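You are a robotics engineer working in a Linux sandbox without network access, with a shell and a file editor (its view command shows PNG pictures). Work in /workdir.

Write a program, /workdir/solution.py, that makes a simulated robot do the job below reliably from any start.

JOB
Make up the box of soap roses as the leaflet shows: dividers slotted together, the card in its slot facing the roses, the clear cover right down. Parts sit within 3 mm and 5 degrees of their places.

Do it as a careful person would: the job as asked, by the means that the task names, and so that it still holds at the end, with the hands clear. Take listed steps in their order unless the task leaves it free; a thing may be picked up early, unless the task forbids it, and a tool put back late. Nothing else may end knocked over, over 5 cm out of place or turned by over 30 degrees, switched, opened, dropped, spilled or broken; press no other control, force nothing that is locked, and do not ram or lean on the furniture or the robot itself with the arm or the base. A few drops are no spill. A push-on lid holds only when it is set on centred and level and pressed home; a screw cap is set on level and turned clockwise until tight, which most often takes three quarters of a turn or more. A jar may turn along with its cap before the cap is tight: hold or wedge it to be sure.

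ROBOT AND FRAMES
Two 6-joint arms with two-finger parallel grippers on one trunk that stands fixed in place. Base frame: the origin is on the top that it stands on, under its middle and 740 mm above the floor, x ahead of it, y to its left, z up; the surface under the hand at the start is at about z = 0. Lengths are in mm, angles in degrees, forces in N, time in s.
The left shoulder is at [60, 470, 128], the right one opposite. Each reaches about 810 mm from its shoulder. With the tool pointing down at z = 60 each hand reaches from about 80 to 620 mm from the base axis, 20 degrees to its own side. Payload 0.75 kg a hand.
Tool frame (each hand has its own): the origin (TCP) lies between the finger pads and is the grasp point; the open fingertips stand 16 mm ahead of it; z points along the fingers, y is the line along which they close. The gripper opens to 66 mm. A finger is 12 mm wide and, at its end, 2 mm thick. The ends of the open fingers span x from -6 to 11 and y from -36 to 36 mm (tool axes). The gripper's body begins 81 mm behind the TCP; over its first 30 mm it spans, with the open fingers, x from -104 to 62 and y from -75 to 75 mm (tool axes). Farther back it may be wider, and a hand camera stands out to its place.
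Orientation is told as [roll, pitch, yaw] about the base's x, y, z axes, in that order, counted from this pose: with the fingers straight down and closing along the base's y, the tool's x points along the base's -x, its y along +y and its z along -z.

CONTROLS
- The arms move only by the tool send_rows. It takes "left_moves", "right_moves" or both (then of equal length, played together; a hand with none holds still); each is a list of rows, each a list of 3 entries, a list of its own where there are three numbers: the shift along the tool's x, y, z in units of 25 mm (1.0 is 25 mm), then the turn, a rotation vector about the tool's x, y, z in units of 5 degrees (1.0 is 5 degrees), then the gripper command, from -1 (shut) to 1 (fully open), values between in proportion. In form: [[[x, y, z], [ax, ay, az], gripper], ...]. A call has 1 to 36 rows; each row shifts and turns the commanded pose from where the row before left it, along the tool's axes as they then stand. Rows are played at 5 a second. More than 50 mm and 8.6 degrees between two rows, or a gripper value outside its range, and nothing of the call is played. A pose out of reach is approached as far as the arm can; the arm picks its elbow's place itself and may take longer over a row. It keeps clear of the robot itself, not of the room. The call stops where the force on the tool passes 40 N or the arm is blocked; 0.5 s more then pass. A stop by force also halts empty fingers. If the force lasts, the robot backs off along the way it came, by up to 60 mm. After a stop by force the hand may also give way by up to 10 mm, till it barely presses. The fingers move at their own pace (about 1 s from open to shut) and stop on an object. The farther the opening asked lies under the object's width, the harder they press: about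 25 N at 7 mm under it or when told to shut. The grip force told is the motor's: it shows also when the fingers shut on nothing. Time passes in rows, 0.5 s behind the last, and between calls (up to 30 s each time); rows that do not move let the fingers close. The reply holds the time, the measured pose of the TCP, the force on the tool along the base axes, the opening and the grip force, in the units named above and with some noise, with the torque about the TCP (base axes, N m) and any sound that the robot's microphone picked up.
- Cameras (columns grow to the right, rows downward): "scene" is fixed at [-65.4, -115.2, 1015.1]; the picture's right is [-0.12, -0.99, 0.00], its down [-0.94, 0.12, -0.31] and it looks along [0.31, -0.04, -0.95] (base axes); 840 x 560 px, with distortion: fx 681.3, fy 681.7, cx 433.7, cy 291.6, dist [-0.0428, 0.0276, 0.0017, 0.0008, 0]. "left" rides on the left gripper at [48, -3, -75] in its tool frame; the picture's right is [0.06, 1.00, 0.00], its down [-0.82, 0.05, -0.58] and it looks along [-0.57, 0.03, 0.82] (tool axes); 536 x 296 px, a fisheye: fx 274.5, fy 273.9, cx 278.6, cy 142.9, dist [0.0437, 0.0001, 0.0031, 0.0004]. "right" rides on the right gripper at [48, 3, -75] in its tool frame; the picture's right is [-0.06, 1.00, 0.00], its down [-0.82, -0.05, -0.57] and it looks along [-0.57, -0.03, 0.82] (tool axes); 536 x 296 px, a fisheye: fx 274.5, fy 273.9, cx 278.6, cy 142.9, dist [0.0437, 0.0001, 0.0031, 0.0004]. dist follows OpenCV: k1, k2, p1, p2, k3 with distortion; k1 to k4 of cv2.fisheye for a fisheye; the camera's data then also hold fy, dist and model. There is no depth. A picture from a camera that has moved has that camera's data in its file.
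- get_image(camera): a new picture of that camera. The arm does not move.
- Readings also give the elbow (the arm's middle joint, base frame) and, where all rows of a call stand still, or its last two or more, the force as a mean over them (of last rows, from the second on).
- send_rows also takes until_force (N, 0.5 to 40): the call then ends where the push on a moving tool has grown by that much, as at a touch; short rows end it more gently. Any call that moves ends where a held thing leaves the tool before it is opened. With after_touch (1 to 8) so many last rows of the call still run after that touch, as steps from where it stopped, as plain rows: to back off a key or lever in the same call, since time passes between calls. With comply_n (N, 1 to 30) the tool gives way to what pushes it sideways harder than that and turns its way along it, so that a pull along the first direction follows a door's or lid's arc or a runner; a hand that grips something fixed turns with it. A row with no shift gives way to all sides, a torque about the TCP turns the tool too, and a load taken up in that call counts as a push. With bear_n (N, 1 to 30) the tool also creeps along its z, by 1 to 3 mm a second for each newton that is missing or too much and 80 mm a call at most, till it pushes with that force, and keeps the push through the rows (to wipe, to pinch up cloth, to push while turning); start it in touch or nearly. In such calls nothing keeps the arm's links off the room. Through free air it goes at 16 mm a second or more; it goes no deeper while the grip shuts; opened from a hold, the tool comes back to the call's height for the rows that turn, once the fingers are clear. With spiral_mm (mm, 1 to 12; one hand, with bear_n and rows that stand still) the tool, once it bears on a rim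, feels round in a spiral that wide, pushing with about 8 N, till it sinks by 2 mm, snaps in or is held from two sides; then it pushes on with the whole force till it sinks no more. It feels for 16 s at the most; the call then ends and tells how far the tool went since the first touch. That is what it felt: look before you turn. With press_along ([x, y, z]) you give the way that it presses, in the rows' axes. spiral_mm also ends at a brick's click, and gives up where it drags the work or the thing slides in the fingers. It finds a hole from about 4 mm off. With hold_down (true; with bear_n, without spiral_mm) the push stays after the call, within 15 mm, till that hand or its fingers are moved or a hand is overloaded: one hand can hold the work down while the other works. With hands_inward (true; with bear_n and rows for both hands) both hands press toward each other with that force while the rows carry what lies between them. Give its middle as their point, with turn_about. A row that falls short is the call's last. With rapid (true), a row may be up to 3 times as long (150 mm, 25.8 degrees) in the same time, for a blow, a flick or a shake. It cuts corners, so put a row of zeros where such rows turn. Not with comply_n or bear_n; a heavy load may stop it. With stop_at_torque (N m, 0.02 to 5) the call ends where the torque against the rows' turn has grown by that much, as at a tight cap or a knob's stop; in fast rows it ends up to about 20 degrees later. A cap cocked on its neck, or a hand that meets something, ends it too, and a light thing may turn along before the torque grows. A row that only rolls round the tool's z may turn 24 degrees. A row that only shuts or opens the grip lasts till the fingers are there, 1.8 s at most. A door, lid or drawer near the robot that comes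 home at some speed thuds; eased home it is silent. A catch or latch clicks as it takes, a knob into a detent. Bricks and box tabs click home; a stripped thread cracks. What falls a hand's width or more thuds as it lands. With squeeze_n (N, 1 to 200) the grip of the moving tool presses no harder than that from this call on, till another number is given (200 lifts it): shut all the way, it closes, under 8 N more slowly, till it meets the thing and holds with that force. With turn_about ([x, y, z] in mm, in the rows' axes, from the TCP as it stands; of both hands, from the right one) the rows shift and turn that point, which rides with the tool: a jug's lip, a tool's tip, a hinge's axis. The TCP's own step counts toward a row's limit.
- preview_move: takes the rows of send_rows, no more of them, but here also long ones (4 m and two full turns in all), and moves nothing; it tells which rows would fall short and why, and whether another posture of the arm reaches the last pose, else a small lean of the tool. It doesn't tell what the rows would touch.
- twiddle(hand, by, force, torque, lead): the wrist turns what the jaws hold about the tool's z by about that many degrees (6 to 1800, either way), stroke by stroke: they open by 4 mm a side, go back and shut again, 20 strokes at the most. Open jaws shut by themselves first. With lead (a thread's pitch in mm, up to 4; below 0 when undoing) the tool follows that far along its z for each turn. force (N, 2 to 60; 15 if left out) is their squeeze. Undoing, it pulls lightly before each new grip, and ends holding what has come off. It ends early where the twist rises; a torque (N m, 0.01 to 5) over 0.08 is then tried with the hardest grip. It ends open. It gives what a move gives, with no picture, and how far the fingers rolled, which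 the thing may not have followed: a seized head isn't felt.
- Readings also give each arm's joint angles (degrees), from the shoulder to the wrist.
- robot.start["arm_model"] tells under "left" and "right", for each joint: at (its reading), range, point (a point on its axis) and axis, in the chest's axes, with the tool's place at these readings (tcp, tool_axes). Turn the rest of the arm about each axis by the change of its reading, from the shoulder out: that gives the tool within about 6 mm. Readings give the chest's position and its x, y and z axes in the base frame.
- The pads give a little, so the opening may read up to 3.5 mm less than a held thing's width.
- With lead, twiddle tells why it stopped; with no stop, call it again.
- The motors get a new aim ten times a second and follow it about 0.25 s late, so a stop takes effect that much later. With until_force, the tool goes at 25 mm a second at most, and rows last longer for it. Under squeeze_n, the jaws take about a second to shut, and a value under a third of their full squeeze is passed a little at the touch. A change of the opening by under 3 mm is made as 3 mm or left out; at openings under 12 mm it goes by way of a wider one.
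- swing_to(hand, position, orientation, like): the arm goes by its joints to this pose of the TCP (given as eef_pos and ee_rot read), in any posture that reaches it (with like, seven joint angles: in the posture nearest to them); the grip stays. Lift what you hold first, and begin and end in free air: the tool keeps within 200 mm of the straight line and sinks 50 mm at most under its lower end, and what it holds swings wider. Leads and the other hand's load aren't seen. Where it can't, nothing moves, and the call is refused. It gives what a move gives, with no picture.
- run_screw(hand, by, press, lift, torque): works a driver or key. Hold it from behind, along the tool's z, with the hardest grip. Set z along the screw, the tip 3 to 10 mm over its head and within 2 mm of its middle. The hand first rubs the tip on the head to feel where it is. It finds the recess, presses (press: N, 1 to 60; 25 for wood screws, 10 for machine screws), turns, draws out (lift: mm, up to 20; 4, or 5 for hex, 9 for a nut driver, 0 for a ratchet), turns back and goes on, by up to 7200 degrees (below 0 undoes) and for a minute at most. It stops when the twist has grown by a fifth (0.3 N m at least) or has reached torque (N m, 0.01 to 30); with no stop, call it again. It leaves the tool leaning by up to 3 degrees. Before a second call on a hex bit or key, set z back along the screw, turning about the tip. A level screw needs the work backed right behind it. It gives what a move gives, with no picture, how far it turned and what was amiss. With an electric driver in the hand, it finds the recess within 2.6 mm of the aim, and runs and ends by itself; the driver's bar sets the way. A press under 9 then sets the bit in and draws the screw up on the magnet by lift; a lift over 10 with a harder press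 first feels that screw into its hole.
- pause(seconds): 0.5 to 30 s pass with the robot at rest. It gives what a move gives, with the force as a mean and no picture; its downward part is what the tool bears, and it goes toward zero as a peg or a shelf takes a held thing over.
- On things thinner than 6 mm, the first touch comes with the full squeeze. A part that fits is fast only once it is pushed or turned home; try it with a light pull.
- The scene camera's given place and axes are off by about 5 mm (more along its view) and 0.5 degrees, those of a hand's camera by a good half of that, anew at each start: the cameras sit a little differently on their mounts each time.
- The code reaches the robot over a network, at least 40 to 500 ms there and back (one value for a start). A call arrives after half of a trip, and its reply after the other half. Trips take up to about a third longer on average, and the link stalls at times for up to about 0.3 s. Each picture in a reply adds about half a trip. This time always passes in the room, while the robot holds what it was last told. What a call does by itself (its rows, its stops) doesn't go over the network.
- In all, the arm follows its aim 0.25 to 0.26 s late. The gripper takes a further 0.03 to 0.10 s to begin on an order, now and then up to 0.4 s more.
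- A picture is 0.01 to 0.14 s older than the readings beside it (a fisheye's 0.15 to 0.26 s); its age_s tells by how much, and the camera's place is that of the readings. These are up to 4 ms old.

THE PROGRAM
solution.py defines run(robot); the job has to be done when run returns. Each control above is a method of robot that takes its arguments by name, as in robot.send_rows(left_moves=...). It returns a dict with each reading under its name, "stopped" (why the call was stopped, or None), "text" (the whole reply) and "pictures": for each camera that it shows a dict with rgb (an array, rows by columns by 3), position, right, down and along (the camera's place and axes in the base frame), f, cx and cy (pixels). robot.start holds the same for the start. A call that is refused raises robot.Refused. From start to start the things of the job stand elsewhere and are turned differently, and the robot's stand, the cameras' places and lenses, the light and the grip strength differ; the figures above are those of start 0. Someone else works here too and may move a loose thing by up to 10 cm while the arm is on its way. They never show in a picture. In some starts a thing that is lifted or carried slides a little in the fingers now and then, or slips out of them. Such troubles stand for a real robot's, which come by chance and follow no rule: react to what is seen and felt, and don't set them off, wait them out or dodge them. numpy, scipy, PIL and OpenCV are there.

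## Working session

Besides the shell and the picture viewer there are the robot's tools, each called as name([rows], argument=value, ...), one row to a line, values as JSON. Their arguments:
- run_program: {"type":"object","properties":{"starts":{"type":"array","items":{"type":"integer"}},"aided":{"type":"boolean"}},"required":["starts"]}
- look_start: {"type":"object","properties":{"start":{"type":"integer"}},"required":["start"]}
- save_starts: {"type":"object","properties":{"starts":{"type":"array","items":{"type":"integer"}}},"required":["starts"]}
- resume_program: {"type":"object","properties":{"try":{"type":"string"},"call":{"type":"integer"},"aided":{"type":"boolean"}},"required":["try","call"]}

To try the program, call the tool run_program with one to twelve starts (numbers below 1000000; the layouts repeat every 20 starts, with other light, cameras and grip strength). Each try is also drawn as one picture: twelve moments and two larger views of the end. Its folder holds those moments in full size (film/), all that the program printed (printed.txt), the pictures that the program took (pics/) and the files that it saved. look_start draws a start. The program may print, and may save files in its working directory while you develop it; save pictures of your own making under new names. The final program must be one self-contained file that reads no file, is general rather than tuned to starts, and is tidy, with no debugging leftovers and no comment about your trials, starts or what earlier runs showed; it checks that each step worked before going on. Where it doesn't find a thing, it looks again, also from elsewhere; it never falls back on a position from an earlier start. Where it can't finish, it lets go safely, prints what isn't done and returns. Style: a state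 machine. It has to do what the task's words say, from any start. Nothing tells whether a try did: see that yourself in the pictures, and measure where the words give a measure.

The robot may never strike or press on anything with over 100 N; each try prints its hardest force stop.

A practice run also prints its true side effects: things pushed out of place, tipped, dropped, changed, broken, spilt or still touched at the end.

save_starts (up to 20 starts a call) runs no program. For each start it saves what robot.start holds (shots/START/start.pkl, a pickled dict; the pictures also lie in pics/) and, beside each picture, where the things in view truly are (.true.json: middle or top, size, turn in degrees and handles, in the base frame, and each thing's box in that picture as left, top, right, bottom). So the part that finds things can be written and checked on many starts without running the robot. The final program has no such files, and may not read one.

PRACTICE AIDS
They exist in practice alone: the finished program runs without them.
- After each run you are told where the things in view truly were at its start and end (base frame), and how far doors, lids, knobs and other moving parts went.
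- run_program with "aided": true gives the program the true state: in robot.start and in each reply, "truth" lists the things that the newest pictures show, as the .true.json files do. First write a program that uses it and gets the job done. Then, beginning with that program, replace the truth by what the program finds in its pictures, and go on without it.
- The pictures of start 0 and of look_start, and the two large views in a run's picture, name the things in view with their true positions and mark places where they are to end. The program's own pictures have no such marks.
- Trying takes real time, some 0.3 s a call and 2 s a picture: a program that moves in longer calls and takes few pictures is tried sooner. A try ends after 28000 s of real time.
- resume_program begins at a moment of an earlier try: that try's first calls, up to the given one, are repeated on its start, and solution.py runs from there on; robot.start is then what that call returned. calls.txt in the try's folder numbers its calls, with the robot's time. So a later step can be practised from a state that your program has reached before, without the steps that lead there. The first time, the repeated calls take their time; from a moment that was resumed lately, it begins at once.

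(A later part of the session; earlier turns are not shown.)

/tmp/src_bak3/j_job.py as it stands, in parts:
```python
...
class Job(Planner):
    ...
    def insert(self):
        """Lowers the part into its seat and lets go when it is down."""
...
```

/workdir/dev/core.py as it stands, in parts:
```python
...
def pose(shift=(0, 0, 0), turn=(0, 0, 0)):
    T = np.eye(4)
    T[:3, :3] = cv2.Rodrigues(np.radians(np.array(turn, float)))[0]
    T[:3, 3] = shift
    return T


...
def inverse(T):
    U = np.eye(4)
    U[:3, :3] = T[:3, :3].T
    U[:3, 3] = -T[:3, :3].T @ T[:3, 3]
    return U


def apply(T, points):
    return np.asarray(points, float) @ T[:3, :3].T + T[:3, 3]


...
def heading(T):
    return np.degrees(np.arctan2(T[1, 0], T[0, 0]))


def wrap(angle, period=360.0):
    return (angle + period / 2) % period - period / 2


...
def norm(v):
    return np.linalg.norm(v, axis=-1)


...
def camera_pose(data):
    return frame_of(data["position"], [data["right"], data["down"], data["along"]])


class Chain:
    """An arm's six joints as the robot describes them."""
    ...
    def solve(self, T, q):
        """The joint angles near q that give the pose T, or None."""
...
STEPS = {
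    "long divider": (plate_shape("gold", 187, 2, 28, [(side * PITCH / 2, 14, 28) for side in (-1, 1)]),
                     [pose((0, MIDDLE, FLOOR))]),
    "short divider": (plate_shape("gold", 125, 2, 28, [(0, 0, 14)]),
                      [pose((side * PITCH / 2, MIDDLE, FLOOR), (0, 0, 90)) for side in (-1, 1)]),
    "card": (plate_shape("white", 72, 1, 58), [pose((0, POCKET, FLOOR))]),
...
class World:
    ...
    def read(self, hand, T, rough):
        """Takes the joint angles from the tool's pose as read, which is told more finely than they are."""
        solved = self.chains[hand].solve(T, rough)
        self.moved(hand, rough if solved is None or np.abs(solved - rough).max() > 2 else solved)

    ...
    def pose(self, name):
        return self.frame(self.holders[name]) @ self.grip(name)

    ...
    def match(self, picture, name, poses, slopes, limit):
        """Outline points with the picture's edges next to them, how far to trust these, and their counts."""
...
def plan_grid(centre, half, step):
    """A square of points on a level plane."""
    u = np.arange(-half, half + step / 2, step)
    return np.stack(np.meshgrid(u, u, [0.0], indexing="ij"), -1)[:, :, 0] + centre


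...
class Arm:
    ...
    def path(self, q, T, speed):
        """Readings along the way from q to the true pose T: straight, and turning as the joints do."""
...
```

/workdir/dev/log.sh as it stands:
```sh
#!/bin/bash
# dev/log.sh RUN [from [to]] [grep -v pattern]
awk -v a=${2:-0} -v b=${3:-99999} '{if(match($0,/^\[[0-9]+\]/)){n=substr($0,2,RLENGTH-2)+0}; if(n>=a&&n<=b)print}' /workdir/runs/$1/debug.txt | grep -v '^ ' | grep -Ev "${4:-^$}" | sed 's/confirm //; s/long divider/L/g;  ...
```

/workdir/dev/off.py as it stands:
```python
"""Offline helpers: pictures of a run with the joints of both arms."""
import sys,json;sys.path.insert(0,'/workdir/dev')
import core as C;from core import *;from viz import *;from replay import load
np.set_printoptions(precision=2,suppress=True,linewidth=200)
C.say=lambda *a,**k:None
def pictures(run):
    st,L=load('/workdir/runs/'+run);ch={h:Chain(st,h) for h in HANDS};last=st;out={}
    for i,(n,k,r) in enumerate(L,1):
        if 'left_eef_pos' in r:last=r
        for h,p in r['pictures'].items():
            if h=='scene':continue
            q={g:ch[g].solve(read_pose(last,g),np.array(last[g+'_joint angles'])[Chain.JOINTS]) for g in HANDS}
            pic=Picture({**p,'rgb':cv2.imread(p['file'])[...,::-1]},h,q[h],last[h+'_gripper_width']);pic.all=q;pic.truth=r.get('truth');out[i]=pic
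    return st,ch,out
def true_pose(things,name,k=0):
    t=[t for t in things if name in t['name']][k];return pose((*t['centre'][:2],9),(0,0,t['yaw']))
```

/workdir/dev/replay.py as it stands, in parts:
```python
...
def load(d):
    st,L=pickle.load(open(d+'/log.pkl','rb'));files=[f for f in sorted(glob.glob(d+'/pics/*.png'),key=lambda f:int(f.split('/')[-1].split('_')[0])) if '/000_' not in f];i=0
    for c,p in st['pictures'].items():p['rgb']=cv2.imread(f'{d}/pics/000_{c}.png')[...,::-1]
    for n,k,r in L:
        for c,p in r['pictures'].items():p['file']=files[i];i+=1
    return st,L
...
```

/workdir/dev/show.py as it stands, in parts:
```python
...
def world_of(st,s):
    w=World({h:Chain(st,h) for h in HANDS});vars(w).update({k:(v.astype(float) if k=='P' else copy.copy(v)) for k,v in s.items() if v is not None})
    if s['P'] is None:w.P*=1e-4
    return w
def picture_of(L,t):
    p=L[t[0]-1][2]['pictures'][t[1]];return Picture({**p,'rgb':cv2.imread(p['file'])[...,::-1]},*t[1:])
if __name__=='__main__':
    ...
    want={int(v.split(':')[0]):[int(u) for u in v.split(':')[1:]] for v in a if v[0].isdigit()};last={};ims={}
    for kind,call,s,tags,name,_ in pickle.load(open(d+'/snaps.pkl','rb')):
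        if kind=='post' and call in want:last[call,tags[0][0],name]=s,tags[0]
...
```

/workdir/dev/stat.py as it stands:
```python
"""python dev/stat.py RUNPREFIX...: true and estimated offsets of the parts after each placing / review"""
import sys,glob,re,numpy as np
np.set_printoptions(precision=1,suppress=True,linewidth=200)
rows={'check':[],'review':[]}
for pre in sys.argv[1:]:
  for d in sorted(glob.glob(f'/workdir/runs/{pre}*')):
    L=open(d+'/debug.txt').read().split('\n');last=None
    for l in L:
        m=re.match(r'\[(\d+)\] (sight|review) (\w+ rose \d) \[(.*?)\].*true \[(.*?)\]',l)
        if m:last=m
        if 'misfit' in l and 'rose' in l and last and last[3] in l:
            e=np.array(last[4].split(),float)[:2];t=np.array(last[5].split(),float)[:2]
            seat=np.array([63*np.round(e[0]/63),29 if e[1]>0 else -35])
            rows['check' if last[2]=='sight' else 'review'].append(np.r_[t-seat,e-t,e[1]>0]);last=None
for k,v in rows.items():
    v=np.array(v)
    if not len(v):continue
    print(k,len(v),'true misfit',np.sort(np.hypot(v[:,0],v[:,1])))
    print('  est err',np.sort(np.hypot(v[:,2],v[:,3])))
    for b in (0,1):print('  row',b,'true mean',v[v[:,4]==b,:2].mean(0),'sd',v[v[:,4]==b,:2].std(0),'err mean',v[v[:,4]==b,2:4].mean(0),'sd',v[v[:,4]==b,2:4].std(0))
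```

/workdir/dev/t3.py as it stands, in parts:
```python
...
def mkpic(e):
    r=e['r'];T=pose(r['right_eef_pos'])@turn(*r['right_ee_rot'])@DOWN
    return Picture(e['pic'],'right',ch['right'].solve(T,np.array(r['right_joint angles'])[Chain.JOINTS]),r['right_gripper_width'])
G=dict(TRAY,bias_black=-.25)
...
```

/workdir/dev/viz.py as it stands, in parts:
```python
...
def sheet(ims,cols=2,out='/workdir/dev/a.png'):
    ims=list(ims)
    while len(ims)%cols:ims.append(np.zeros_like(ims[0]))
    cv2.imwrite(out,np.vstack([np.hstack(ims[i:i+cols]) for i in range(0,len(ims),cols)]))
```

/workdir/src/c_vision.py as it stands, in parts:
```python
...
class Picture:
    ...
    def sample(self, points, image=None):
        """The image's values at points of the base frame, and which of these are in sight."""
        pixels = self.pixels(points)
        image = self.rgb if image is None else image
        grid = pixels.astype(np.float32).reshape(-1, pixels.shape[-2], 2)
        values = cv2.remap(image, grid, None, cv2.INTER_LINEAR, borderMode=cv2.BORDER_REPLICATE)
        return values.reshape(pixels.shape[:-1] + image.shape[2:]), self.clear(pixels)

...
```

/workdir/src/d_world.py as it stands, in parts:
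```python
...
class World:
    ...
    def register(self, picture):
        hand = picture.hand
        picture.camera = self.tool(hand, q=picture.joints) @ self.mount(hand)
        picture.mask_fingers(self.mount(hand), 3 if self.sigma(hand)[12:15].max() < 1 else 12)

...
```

```bash
cd /workdir; ls runs/018_start14 | head -20; for d in runs/018_*; do echo "== $d $(grep -c . $d/debug.txt) $(grep real $d/debug.txt)"; grep -E '!!|STOP|Traceback|thud|x4' $d/debug.txt | cut -c1-110 | head -12; done; python dev/stat.py 018
```

```text
calls.txt
debug.txt
film
film.png
log.pkl
pics
printed.txt
snaps.pkl
solution.py
== runs/018_start1 525 [499] real 1466.24 cpu 84.88
[183] confirm card True 54/63 39/40 15/23 x4
[194] confirm pink rose 1 False 0/60 0/30 0/30 x4
[194] !! the pink rose 1 is not where it should be
[468] confirm cover False 88/130 10/47 78/83 x4
[468] !! the cover is not where it should be
== runs/018_start11 521 [483] real 1365.98 cpu 76.26
[24] confirm tray None 19/19 5/5 14/14 x4
[86] confirm short divider 1 True 31/32 3/3 28/29 x4
[247] confirm pink rose 3 False 0/60 0/29 0/31 x4
[247] !! the pink rose 3 is not where it should be
[250] confirm tray None 0/6 0/5 0/1 x4
== runs/018_start12 511 [500] real 1436.43 cpu 73.98
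[136] !! the short divider 1 has caught on an edge
== runs/018_start13 469 [445] real 1443.01 cpu 70.87
[288] confirm purple rose 3 False 0/60 0/30 0/30 x4
[288] !! the purple rose 3 is not where it should be
== runs/018_start14 711 [676] real 2080.01 cpu 141.18
[37] !! not found: card
[68] !! not found: card
[97] !! not found: card
[124] !! not found: card
[158] confirm long divider False 30/61 3/3 27/58 x4
[158] !! the long divider is not where it should be
[162] confirm long divider False 41/98 3/3 38/95 x4
[162] !! the long divider is not where it should be
[178] !! the long divider has caught on an edge
[209] confirm short divider 1 True 43/78 3/3 40/75 x4
[588] confirm cover None 6/17 0/0 6/17 x4
[588] !! the cover is not where it should be
== runs/018_start15 696 [587] real 1639.27 cpu 89.84
[150] confirm card True 45/72 3/3 42/69 x4
[572] confirm cover True 81/93 3/14 78/79 x4
== runs/018_start17 549 [510] real 1584.98 cpu 87.86
[39] !! not found: card
== runs/018_start2 532 [472] real 1470.12 cpu 71.73
== runs/018_start4 474 [437] real 1205.42 cpu 69.66
== runs/018_start6 467 [450] real 1334.4 cpu 69.53
[324] confirm purple rose 3 False 0/60 0/30 0/30 x4
[324] !! the purple rose 3 is not where it should be
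[327] confirm tray None 8/8 3/3 5/5 x4
== runs/018_start7 551 [517] real 1619.88 cpu 93.1
[37] !! not found: card
[64] !! not found: card
== runs/018_start9 529 [474] real 1476.39 cpu 74.19
check 81 true misfit [0.2 0.3 0.4 0.4 0.5 0.5 0.5 0.5 0.6 0.6 0.6 0.7 0.8 0.8 0.8 0.8 0.9 0.9 0.9 0.9 0.9 0.9 1.  1.  1.  1.  1.  1.  1.  1.  1.1 1.1 1.1 1.1 1.1 1.1 1.2 1.2 1.2 1.2 1.2 1.2 1.3 1.3 1.3 1.3 1.3 1.3 1.4
 1.4 1.4 1.4 1.4 1.4 1.6 1.6 1.6 1.6 1.7 1.7 1.7 1.8 1.8 1.9 1.9 2.  2.  2.  2.  2.1 2.1 2.2 2.2 2.2 2.2 2.2 2.3 2.5 2.8 2.9 3.6]
  est err [0.  0.1 0.2 0.2 0.2 0.2 0.3 0.3 0.3 0.3 0.3 0.3 0.4 0.4 0.4 0.4 0.4 0.4 0.4 0.5 0.5 0.5 0.5 0.5 0.6 0.6 0.6 0.6 0.6 0.6 0.6 0.6 0.7 0.7 0.7 0.7 0.7 0.8 0.8 0.8 0.8 0.8 0.9 0.9 0.9 0.9 0.9 1.  1.
 1.  1.1 1.1 1.1 1.1 1.1 1.1 1.1 1.2 1.2 1.2 1.2 1.2 1.2 1.3 1.3 1.3 1.3 1.4 1.4 1.4 1.4 1.4 1.5 1.5 1.5 1.5 1.8 1.9 1.9 2.2 2.9]
  row 0 true mean [ 0.3 -0.1] sd [1.  0.9] err mean [-0.3 -0.3] sd [0.5 0.6]
  row 1 true mean [ 0.5 -0.2] sd [1.  1.1] err mean [-0.1  0.4] sd [0.8 0.7]
review 126 true misfit [0.2 0.2 0.2 0.3 0.3 0.3 0.4 0.4 0.4 0.4 0.5 0.5 0.5 0.5 0.5 0.5 0.6 0.6 0.6 0.7 0.7 0.7 0.7 0.7 0.8 0.8 0.8 0.8 0.9 0.9 0.9 0.9 0.9 0.9 0.9 0.9 0.9 0.9 0.9 0.9 0.9 0.9 0.9 0.9 0.9 1.  1.  1.  1.
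 1.  1.  1.  1.  1.  1.  1.1 1.1 1.1 1.1 1.1 1.1 1.1 1.1 1.1 1.1 1.1 1.1 1.2 1.2 1.2 1.2 1.2 1.2 1.2 1.2 1.2 1.3 1.3 1.3 1.4 1.4 1.4 1.4 1.4 1.4 1.4 1.4 1.5 1.5 1.6 1.6 1.6 1.6 1.6 1.6 1.6 1.7 1.7
 1.7 1.8 1.9 1.9 1.9 1.9 1.9 2.  2.  2.1 2.2 2.2 2.2 2.2 2.3 2.3 2.3 2.3 2.5 2.6 2.6 2.7 2.7 2.8 2.8 2.9 2.9 3.6]
  est err [0.1 0.1 0.1 0.2 0.2 0.3 0.3 0.3 0.3 0.4 0.4 0.4 0.4 0.4 0.4 0.4 0.4 0.4 0.4 0.5 0.5 0.5 0.5 0.5 0.6 0.6 0.6 0.6 0.6 0.6 0.6 0.6 0.6 0.7 0.7 0.7 0.7 0.7 0.7 0.7 0.7 0.7 0.7 0.7 0.8 0.8 0.8 0.8 0.8
 0.8 0.8 0.8 0.8 0.8 0.8 0.9 0.9 0.9 0.9 0.9 0.9 0.9 0.9 1.  1.  1.  1.  1.  1.  1.  1.  1.1 1.1 1.1 1.1 1.1 1.1 1.2 1.2 1.2 1.2 1.2 1.2 1.2 1.2 1.3 1.3 1.3 1.3 1.4 1.4 1.4 1.4 1.4 1.4 1.4 1.4 1.5
 1.5 1.5 1.5 1.5 1.5 1.5 1.5 1.6 1.6 1.6 1.6 1.6 1.7 1.7 1.7 1.7 1.7 1.7 1.8 1.8 1.8 1.8 1.8 1.9 1.9 2.  2.1 2.1]
  row 0 true mean [ 0.4 -0.1] sd [0.8 0.9] err mean [-0.2 -0.5] sd [0.8 0.5]
  row 1 true mean [ 0.4 -0.4] sd [1.  1.1] err mean [-0.   0.4] sd [0.8 0.7]
```

```bash
cd /workdir && cat > dev/end.py <<'EOF'
"""python dev/end.py RUNPREFIX: the parts' true offsets from their seats at the end (last truth seen of each)"""
import sys,glob,pickle,re;sys.path.insert(0,'/workdir/dev')
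from core import *
def offsets(T):
    tr=next(t for t in T if 'tray' in t['name']);V=inverse(pose((*tr['centre'][:2],9),(0,0,tr['yaw'])));out=[]
    for kind,(sh,seats) in STEPS.items():
        for t in T:
            if all(k in t['name'] for k in kind.split()):
                p=apply(V,t['centre']);s=min(seats,key=lambda s:norm(s[:2,3]-p[:2]));out.append((kind[:2]+kind.split()[-1][0],(p-s[:3,3])[:2],p[2]+9,wrap(t['yaw']-tr['yaw']-heading(s),360 if kind=='card' else 180),t.get('tilt',0)))
    return out
if __name__=='__main__':
  for pre in sys.argv[1:]:
    for d in sorted(glob.glob(f'/workdir/runs/{pre}*')):
        st,L=pickle.load(open(d+'/log.pkl','rb'));T=next(r['truth'] for n,k,r in L[::-1] if r.get('truth') and sum('rose' in t['name'] and 'soap rose b' not in t['name'] and 'leaf' not in t['name'] for t in r['truth'])>=6)
        print(d[-7:],' '.join(f'{k}:{norm(o):.1f}'+(f'/z{z:.0f}' if k[2]!='r' else '')+(f'/t{t}' if t>1 else '') for k,o,z,y,t in offsets(T)))
EOF
python dev/end.py 018; cat > /tmp/t.py <<'EOF'
import glob,re,numpy as np
np.set_printoptions(precision=2,suppress=True,linewidth=200)
R=[]
for d in sorted(glob.glob('/workdir/runs/018*')):
    L=open(d+'/debug.txt').read().split('\n')
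    for i,l in enumerate(L):
        m=re.match(r'\[(\d+)\] release (\w+ rose \d) \[(.*?)\] (\S+)',l)
        if m:
            n=next(x for x in L[i+1:] if ' sight ' in x);k=re.match(r'.* sight \w+ rose \d \[(.*?)\].*true \[(.*?)\]',n)
            e=np.array(m[3].split(),float);c=np.array(k[1].split(),float);t=np.array(k[2].split(),float);seat=np.array([63*np.round(e[0]/63),29 if e[1]>0 else -35])
            a=np.radians(float(m[4]));Rm=np.array([[np.cos(a),np.sin(a)],[-np.sin(a),np.cos(a)]])
            R.append(np.r_[e[:2]-seat,e[2]-31,t[:2]-e[:2],c[:2]-e[:2],t[:2]-c[:2]])
            if np.hypot(*(t[:2]-seat))>2.2:print(d[-7:],m[1],m[2],R[-1])
R=np.array(R);print('release-seat xyz | true-release | check-release | true-check');print(R.mean(0));print(R.std(0))
EOF
python /tmp/t.py
```

```text
_start1 lod:0.2/z33 shd:0.6/z33 shd:0.5/z33 cac:0.9/z48 pir:0.6 pir:0.7 pir:0.4 pur:2.4 pur:1.6 pur:0.9 coc:0.0/z62
start11 lod:0.2/z33 shd:0.4/z33 shd:0.3/z33 cac:2.6/z48/t4 pir:1.5 pir:1.9 pir:0.9 pur:0.7 pur:1.1 pur:1.4 coc:0.0/z62
start12 lod:0.9/z33 shd:0.8/z33 shd:0.2/z33 cac:0.6/z48 pir:0.7 pir:2.4 pir:1.4 pur:1.0 pur:1.1 pur:2.6 coc:0.0/z62
start13 lod:0.1/z33 shd:1.0/z33 shd:0.6/z33 cac:1.0/z48/t2 pir:1.3 pir:1.1 pir:1.2 pur:0.8 pur:3.6 pur:2.0 coc:1.4/z62
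start14 lod:0.8/z33 shd:0.5/z33 shd:0.4/z33 cac:1.2/z48 pir:0.9 pir:0.6 pir:0.3 pur:1.6 pur:2.9 pur:0.8 coc:1.0/z62
start15 lod:0.7/z33 shd:0.6/z33 shd:0.5/z33 cac:0.1/z48 pir:1.0 pir:1.0 pir:1.7 pur:0.6 pur:1.1 pur:1.1 coc:0.0/z62
start17 lod:0.2/z33 shd:0.4/z33 shd:0.9/z33 cac:1.2/z48 pir:0.3 pir:1.0 pir:1.1 pur:0.3 pur:1.6 pur:1.1 coc:1.0/z62
_start2 lod:0.7/z33 shd:0.5/z33 shd:0.4/z33 cac:2.7/z48/t4 pir:2.7 pir:1.4 pir:0.5 pur:1.6 pur:1.3 pur:0.7 coc:1.0/z62
_start4 lod:0.2/z33 shd:0.5/z33 shd:0.5/z33 cac:0.4/z48 pir:1.0 pir:1.0 pir:0.8 pur:1.0 pur:0.5 pur:0.8 coc:1.0/z62
_start6 lod:1.0/z33 shd:1.1/z33 shd:1.1/z33 cac:1.4/z48 pir:2.2 pir:2.2 pir:1.0 pur:2.2 pur:1.0 pur:2.0 coc:1.4/z62
_start7 lod:1.0/z33 shd:1.3/z33 shd:1.1/z33 cac:1.1/z48 pir:1.6 pir:1.1 pir:1.0 pur:0.8 pur:1.0 pur:2.8 coc:2.0/z62
_start9 lod:0.9/z33 shd:0.4/z33 shd:0.4/z33 cac:0.2/z48/t2 pir:1.6 pir:0.2 pir:2.1 pur:0.8 pur:2.0 pur:0.8 coc:1.4/z62
start12 404 purple rose 3 [ 0.7  0.3 -0.2  1.7  0.5  0.7  0.1  1.   0.4]
start13 387 purple rose 2 [ 0.2 -0.8 -0.7 -2.3 -2.1 -1.3 -0.5 -1.  -1.6]
start14 534 purple rose 1 [-0.6  0.9 -0.6  2.6 -3.   0.9 -0.6  1.7 -2.4]
_start6 202 pink rose 3 [ 1.2 -0.1 -0.2  0.8  1.1  0.1 -0.2  0.7  1.3]
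_start6 230 pink rose 1 [ 0.5  0.2 -0.3  1.5  0.8  0.8  1.   0.7 -0.2]
_start6 316 purple rose 2 [-1.4 -0.7  0.8 -0.6 -0.3 -0.1 -0.1 -0.5 -0.2]
_start7 469 purple rose 3 [0.6 0.2 0.1 1.2 1.9 0.2 0.4 1.  1.5]
_start9 339 purple rose 3 [ 0.   0.  -1.1 -1.3 -1.8 -1.1 -1.2 -0.2 -0.6]
_start9 390 purple rose 1 [ 1.1 -1.  -1.7  0.9 -0.1  0.5  0.   0.4 -0.1]
release-seat xyz | true-release | check-release | true-check
[ 0.02 -0.   -0.04  0.38 -0.16  0.18 -0.11  0.2  -0.05]
[0.61 0.52 0.77 0.85 0.89 0.57 0.55 0.7  0.73]
```

```bash
cd /workdir && for s in 14 7 17; do echo == $s; grep "search card" runs/018_start$s/debug.txt | cut -c1-70 | awk '{printf "%s %s | ", $1,$4} END{print ""}'; done; dev/log.sh 018_start14 124 215 "down|==|search (pink|pur|sho|cov)|tray True" | cut -c1-110 | head -40; dev/log.sh 018_start14 580 620 "down|==" | cut -c1-110
```

```text
== 14
[24] 0.66 | [27] 0.63 | [30] 0.62 | [32] 0.62 | [35] 0.55 | [37] 0.61 | [51] 0.67 | [54] 0.68 | [57] 0.61 | [59] 0.56 | [62] 0.53 | [65] 0.48 | [68] 0.53 | [82] 0.67 | [85] 0.61 | [88] 0.6 | [90] 0.55 | [92] 0.47 | [95] 0.54 | [97] 0.6 | [111] 0.63 | [114] 0.65 | [117] 0.6 | [119] 0.61 | [122] 0.55 | [124] 0.59 | [138] 0.67 | [141] 0.88 | 
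== 7
[24] 0.58 | [27] 0.54 | [30] 0.49 | [32] 0.59 | [35] 0.51 | [37] 0.51 | [51] 0.53 | [54] 0.55 | [57] 0.57 | [59] 0.57 | [62] 0.51 | [64] 0.49 | [78] 0.53 | [81] 0.83 | 
== 17
[24] 0.65 | [27] 0.56 | [30] 0.58 | [32] 0.45 | [34] 0.59 | [37] 0.57 | [39] 0.54 | [53] 0.65 | [56] 0.84 | 
[124] search card 0.59 [461.18 -384.38 -89.41] [2. -1.]
[124] !! not found: card
[138] search card 0.67 [458.45 -384.85 -100.15] [-1. -2.]
[141] search card 0.88 [459.83 -388.02 -91.98] [1. -5.]
[143] L True 71/88 5/5 66/83
[143] plan 0.03 L [0. -3.] right [0. 0. 15.5 0. 0. 0. ] True
[145] L True 70/88 8/8 62/80
[147] L True 95/95 3/3 92/92
[147] before grip L [170.4 -52.2 14. ] 63.3 r-0.2 p0.0 true [171.8 -50.5 14. ] 64 t0
[153] at grip [0.42 -0.02 1.26 -0.03 -0. 0.03]
[154] shut 0.8 [0.21 -0.12 0.86 -0.03 0. 0.03]
[156] L True 49/49 0/0 49/49
[156] lifted L [170.6 -52.6 38.1] 63.1 r0.1 p0.2 true [171.8 -50.5 38. ] 64 t0
[158] L False 24/57 0/3 24/54
[158] L False 30/61 3/3 27/58 x4
[158] !! the L is not where it should be
[162] L False 31/61 3/3 28/58
[162] L False 41/98 3/3 38/95 x4
[162] !! the L is not where it should be
[168] L True 151/225 23/28 128/197
[168] sight L [-0.9 -4.4 70.2] 1.1 r-2.1 p-0.4 true [-0.9 -4. 70. ] 0 t1
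[173] L True 166/224 21/28 145/196
[173] sight L [-1.1 -2.7 58.9] 0.1 r0.5 p-0.2 true [-0.5 -3.1 59. ] -1 t2
[178] L True 101/113 17/23 84/90
[178] sight L [0.4 -2. 42.4] 0.3 r0.1 p2.6 true [0.9 -2.7 42. ] -1 t4
[178] !! the L has caught on an edge
[184] L True 138/193 21/28 117/165
[184] sight L [-0.6 -3. 74.6] 0.4 r-1.1 p0.5 true [-0. -2.2 74. ] -1 t1
[187] L True 163/224 21/28 142/196
[187] sight L [-0.2 -3.6 58.8] 0.1 r0.5 p-0.1 true [0.4 -3.6 59. ] -1 t2
[193] L True 92/113 19/23 73/90
[193] sight L [0.4 -3.1 38. ] 0.8 r-0.5 p-0.2 true [0.9 -2.7 38. ] -1 t1
[198] L True 127/167 17/21 110/146
[198] sight L [0. -3.1 25.2] 1.3 r1.0 p-0.3 true [1. -2.7 25. ] 0 t2
[204] L True 155/230 16/21 139/209
[204] sight L [-0.1 -2.7 24.4] -0.0 r1.1 p-0.2 true [0.5 -3.6 24. ] 0 t0
[204] misfit L 0.73
[204] plan 0.86 S1 [-31.5 -3. ] right [-17. 0. 15.5 0. -10. 0. ] True
[207] S1 True 79/99 15/15 64/84
[209] S1 False 37/76 0/3 37/73
[580] cover True 45/45 5/5 40/40
[580] before grip cover [-44.8 -202.9 44.1] -25.0 r-0.2 p-0.1 true [-44.5 -203. 43. ] -25 t0
[583] at grip [-0.01 0.21 1.17 0.14 -0.01 -0.04]
[584] shut 13.4 [-0.14 -0.89 1.01 -0.25 -0.12 -0.04]
[586] cover True 39/39 5/5 34/34
[586] lifted cover [-45.2 -204.1 69.9] -24.9 r-0.7 p-0.1 true [-44.9 -203.9 69. ] -25 t0
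[588] tray True 74/112 4/13 70/100
[588] cover False 1/39 1/5 0/34
[588] cover None 6/17 0/0 6/17 x4
[588] !! the cover is not where it should be
[591] tray True 70/103 5/10 66/93
[591] cover False 0/39 0/5 0/34
[591] cover False 0/39 0/5 0/34 x4
[591] !! the cover is not where it should be
[596] tray True 247/298 92/108 155/190
[596] cover True 113/155 21/26 92/129
[596] sight cover [3.7 2. 133.2] -0.3 r-2.9 p0.1 true [1.8 -0.9 133. ] 0 t0
[602] tray True 222/282 86/114 135/169
[602] cover True 90/139 5/7 85/132
[602] sight cover [-1. -0.7 90.3] -0.0 r0.6 p0.2 true [-2.2 -2.3 90. ] 0 t3
[608] tray True 152/193 79/95 73/97
[608] cover False 84/105 5/24 79/81
[608] cover True 83/95 4/15 79/80 x4
[608] sight cover [-1.3 -1.2 65.8] 0.3 r1.3 p-0.4 true [-0.9 -1.8 66. ] 0 t3
[613] tray True 180/239 86/107 93/132
[613] cover True 102/157 10/33 92/124
[613] sight cover [2.7 2.5 53.8] -1.5 r-1.0 p1.1 true [0.4 0.9 53. ] 0 t0
[619] tray True 190/282 89/132 101/150
[619] cover False 81/159 4/33 77/126
[619] cover False 83/160 5/33 78/127 x4
[619] !! the cover is not where it should be
```

```bash
cd /workdir && python dev/show.py 018_start14 s1.3 c2 145 158 162 209 588 619
```

```text
(no output)
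```

View /workdir/dev/a.png

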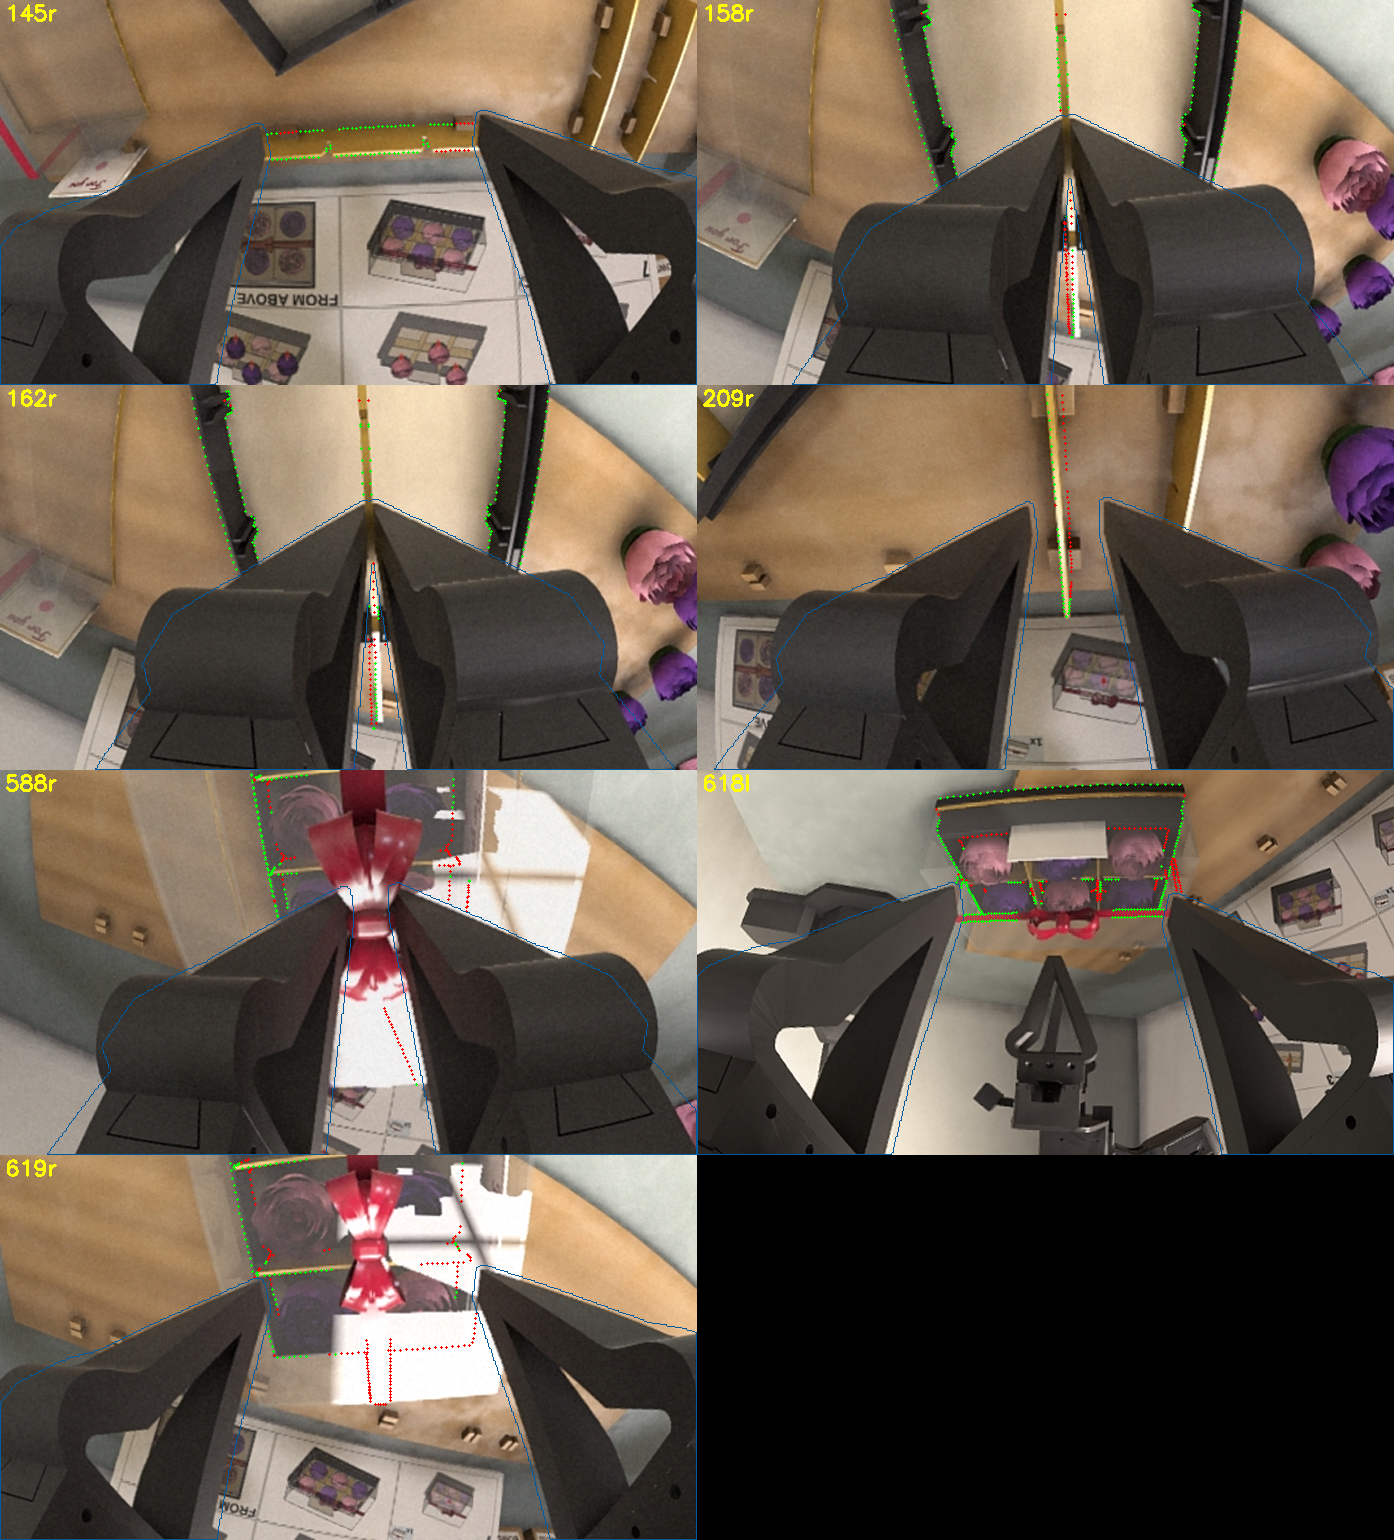

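```bash
cd /workdir && export OMP_NUM_THREADS=1 OPENBLAS_NUM_THREADS=1 && cat > /tmp/t.py <<'EOF'
import sys;sys.path.insert(0,'/workdir/dev')
from show import *
import pickle
rows=[]
for run,calls in (('018_start14',(11,13,27,54,141)),('018_start7',(11,13,27,54,81)),('018_start17',(11,13,27,56,56))):
    d='/workdir/runs/'+run;st,L=load(d);S=[s for s in pickle.load(open(d+'/snaps.pkl','rb')) if s[0]=='post'];T=true_pose(st['truth'],'card')
    for c in calls:
        c=min((i+1 for i,l in enumerate(L) if 'right' in l[2]['pictures']),key=lambda i:abs(i-c))
        w=world_of(st,min(S,key=lambda s:abs(s[1]-c))[2]);pd=L[c-1][2]['pictures']['right'];q=w.chains['right'].solve(camera_pose(pd)@inverse(w.chains['right'].mount),np.array(L[c-2][2]['right_joint angles'] if 'right_joint angles' in L[c-2][2] else L[c-3][2]['right_joint angles'])[Chain.JOINTS])
        p=picture_of(L,(c,'right',q,66));w.register(p);g=plan_grid((0,0,0),50,.7);pts=apply(T,np.stack([g[...,1],0*g[...,0],30-g[...,0]],-1))
        a=p.sample(pts)[0][...,::-1];m=np.stack([p.sample(pts,p.masks['white'])[0]*160,p.sample(pts,p.masks['white'])[0]*100,p.sample(pts,p.masks['ink'])[0]*255],-1)
        im=np.vstack([a,m]).clip(0,255).astype(np.uint8).copy();cv2.putText(im,f'{run[-2:]} {c}',(2,14),0,.5,(0,255,255),1);rows.append(im)
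sheet(rows,8)
EOF
python /tmp/t.py
```

```text
(no output)
```

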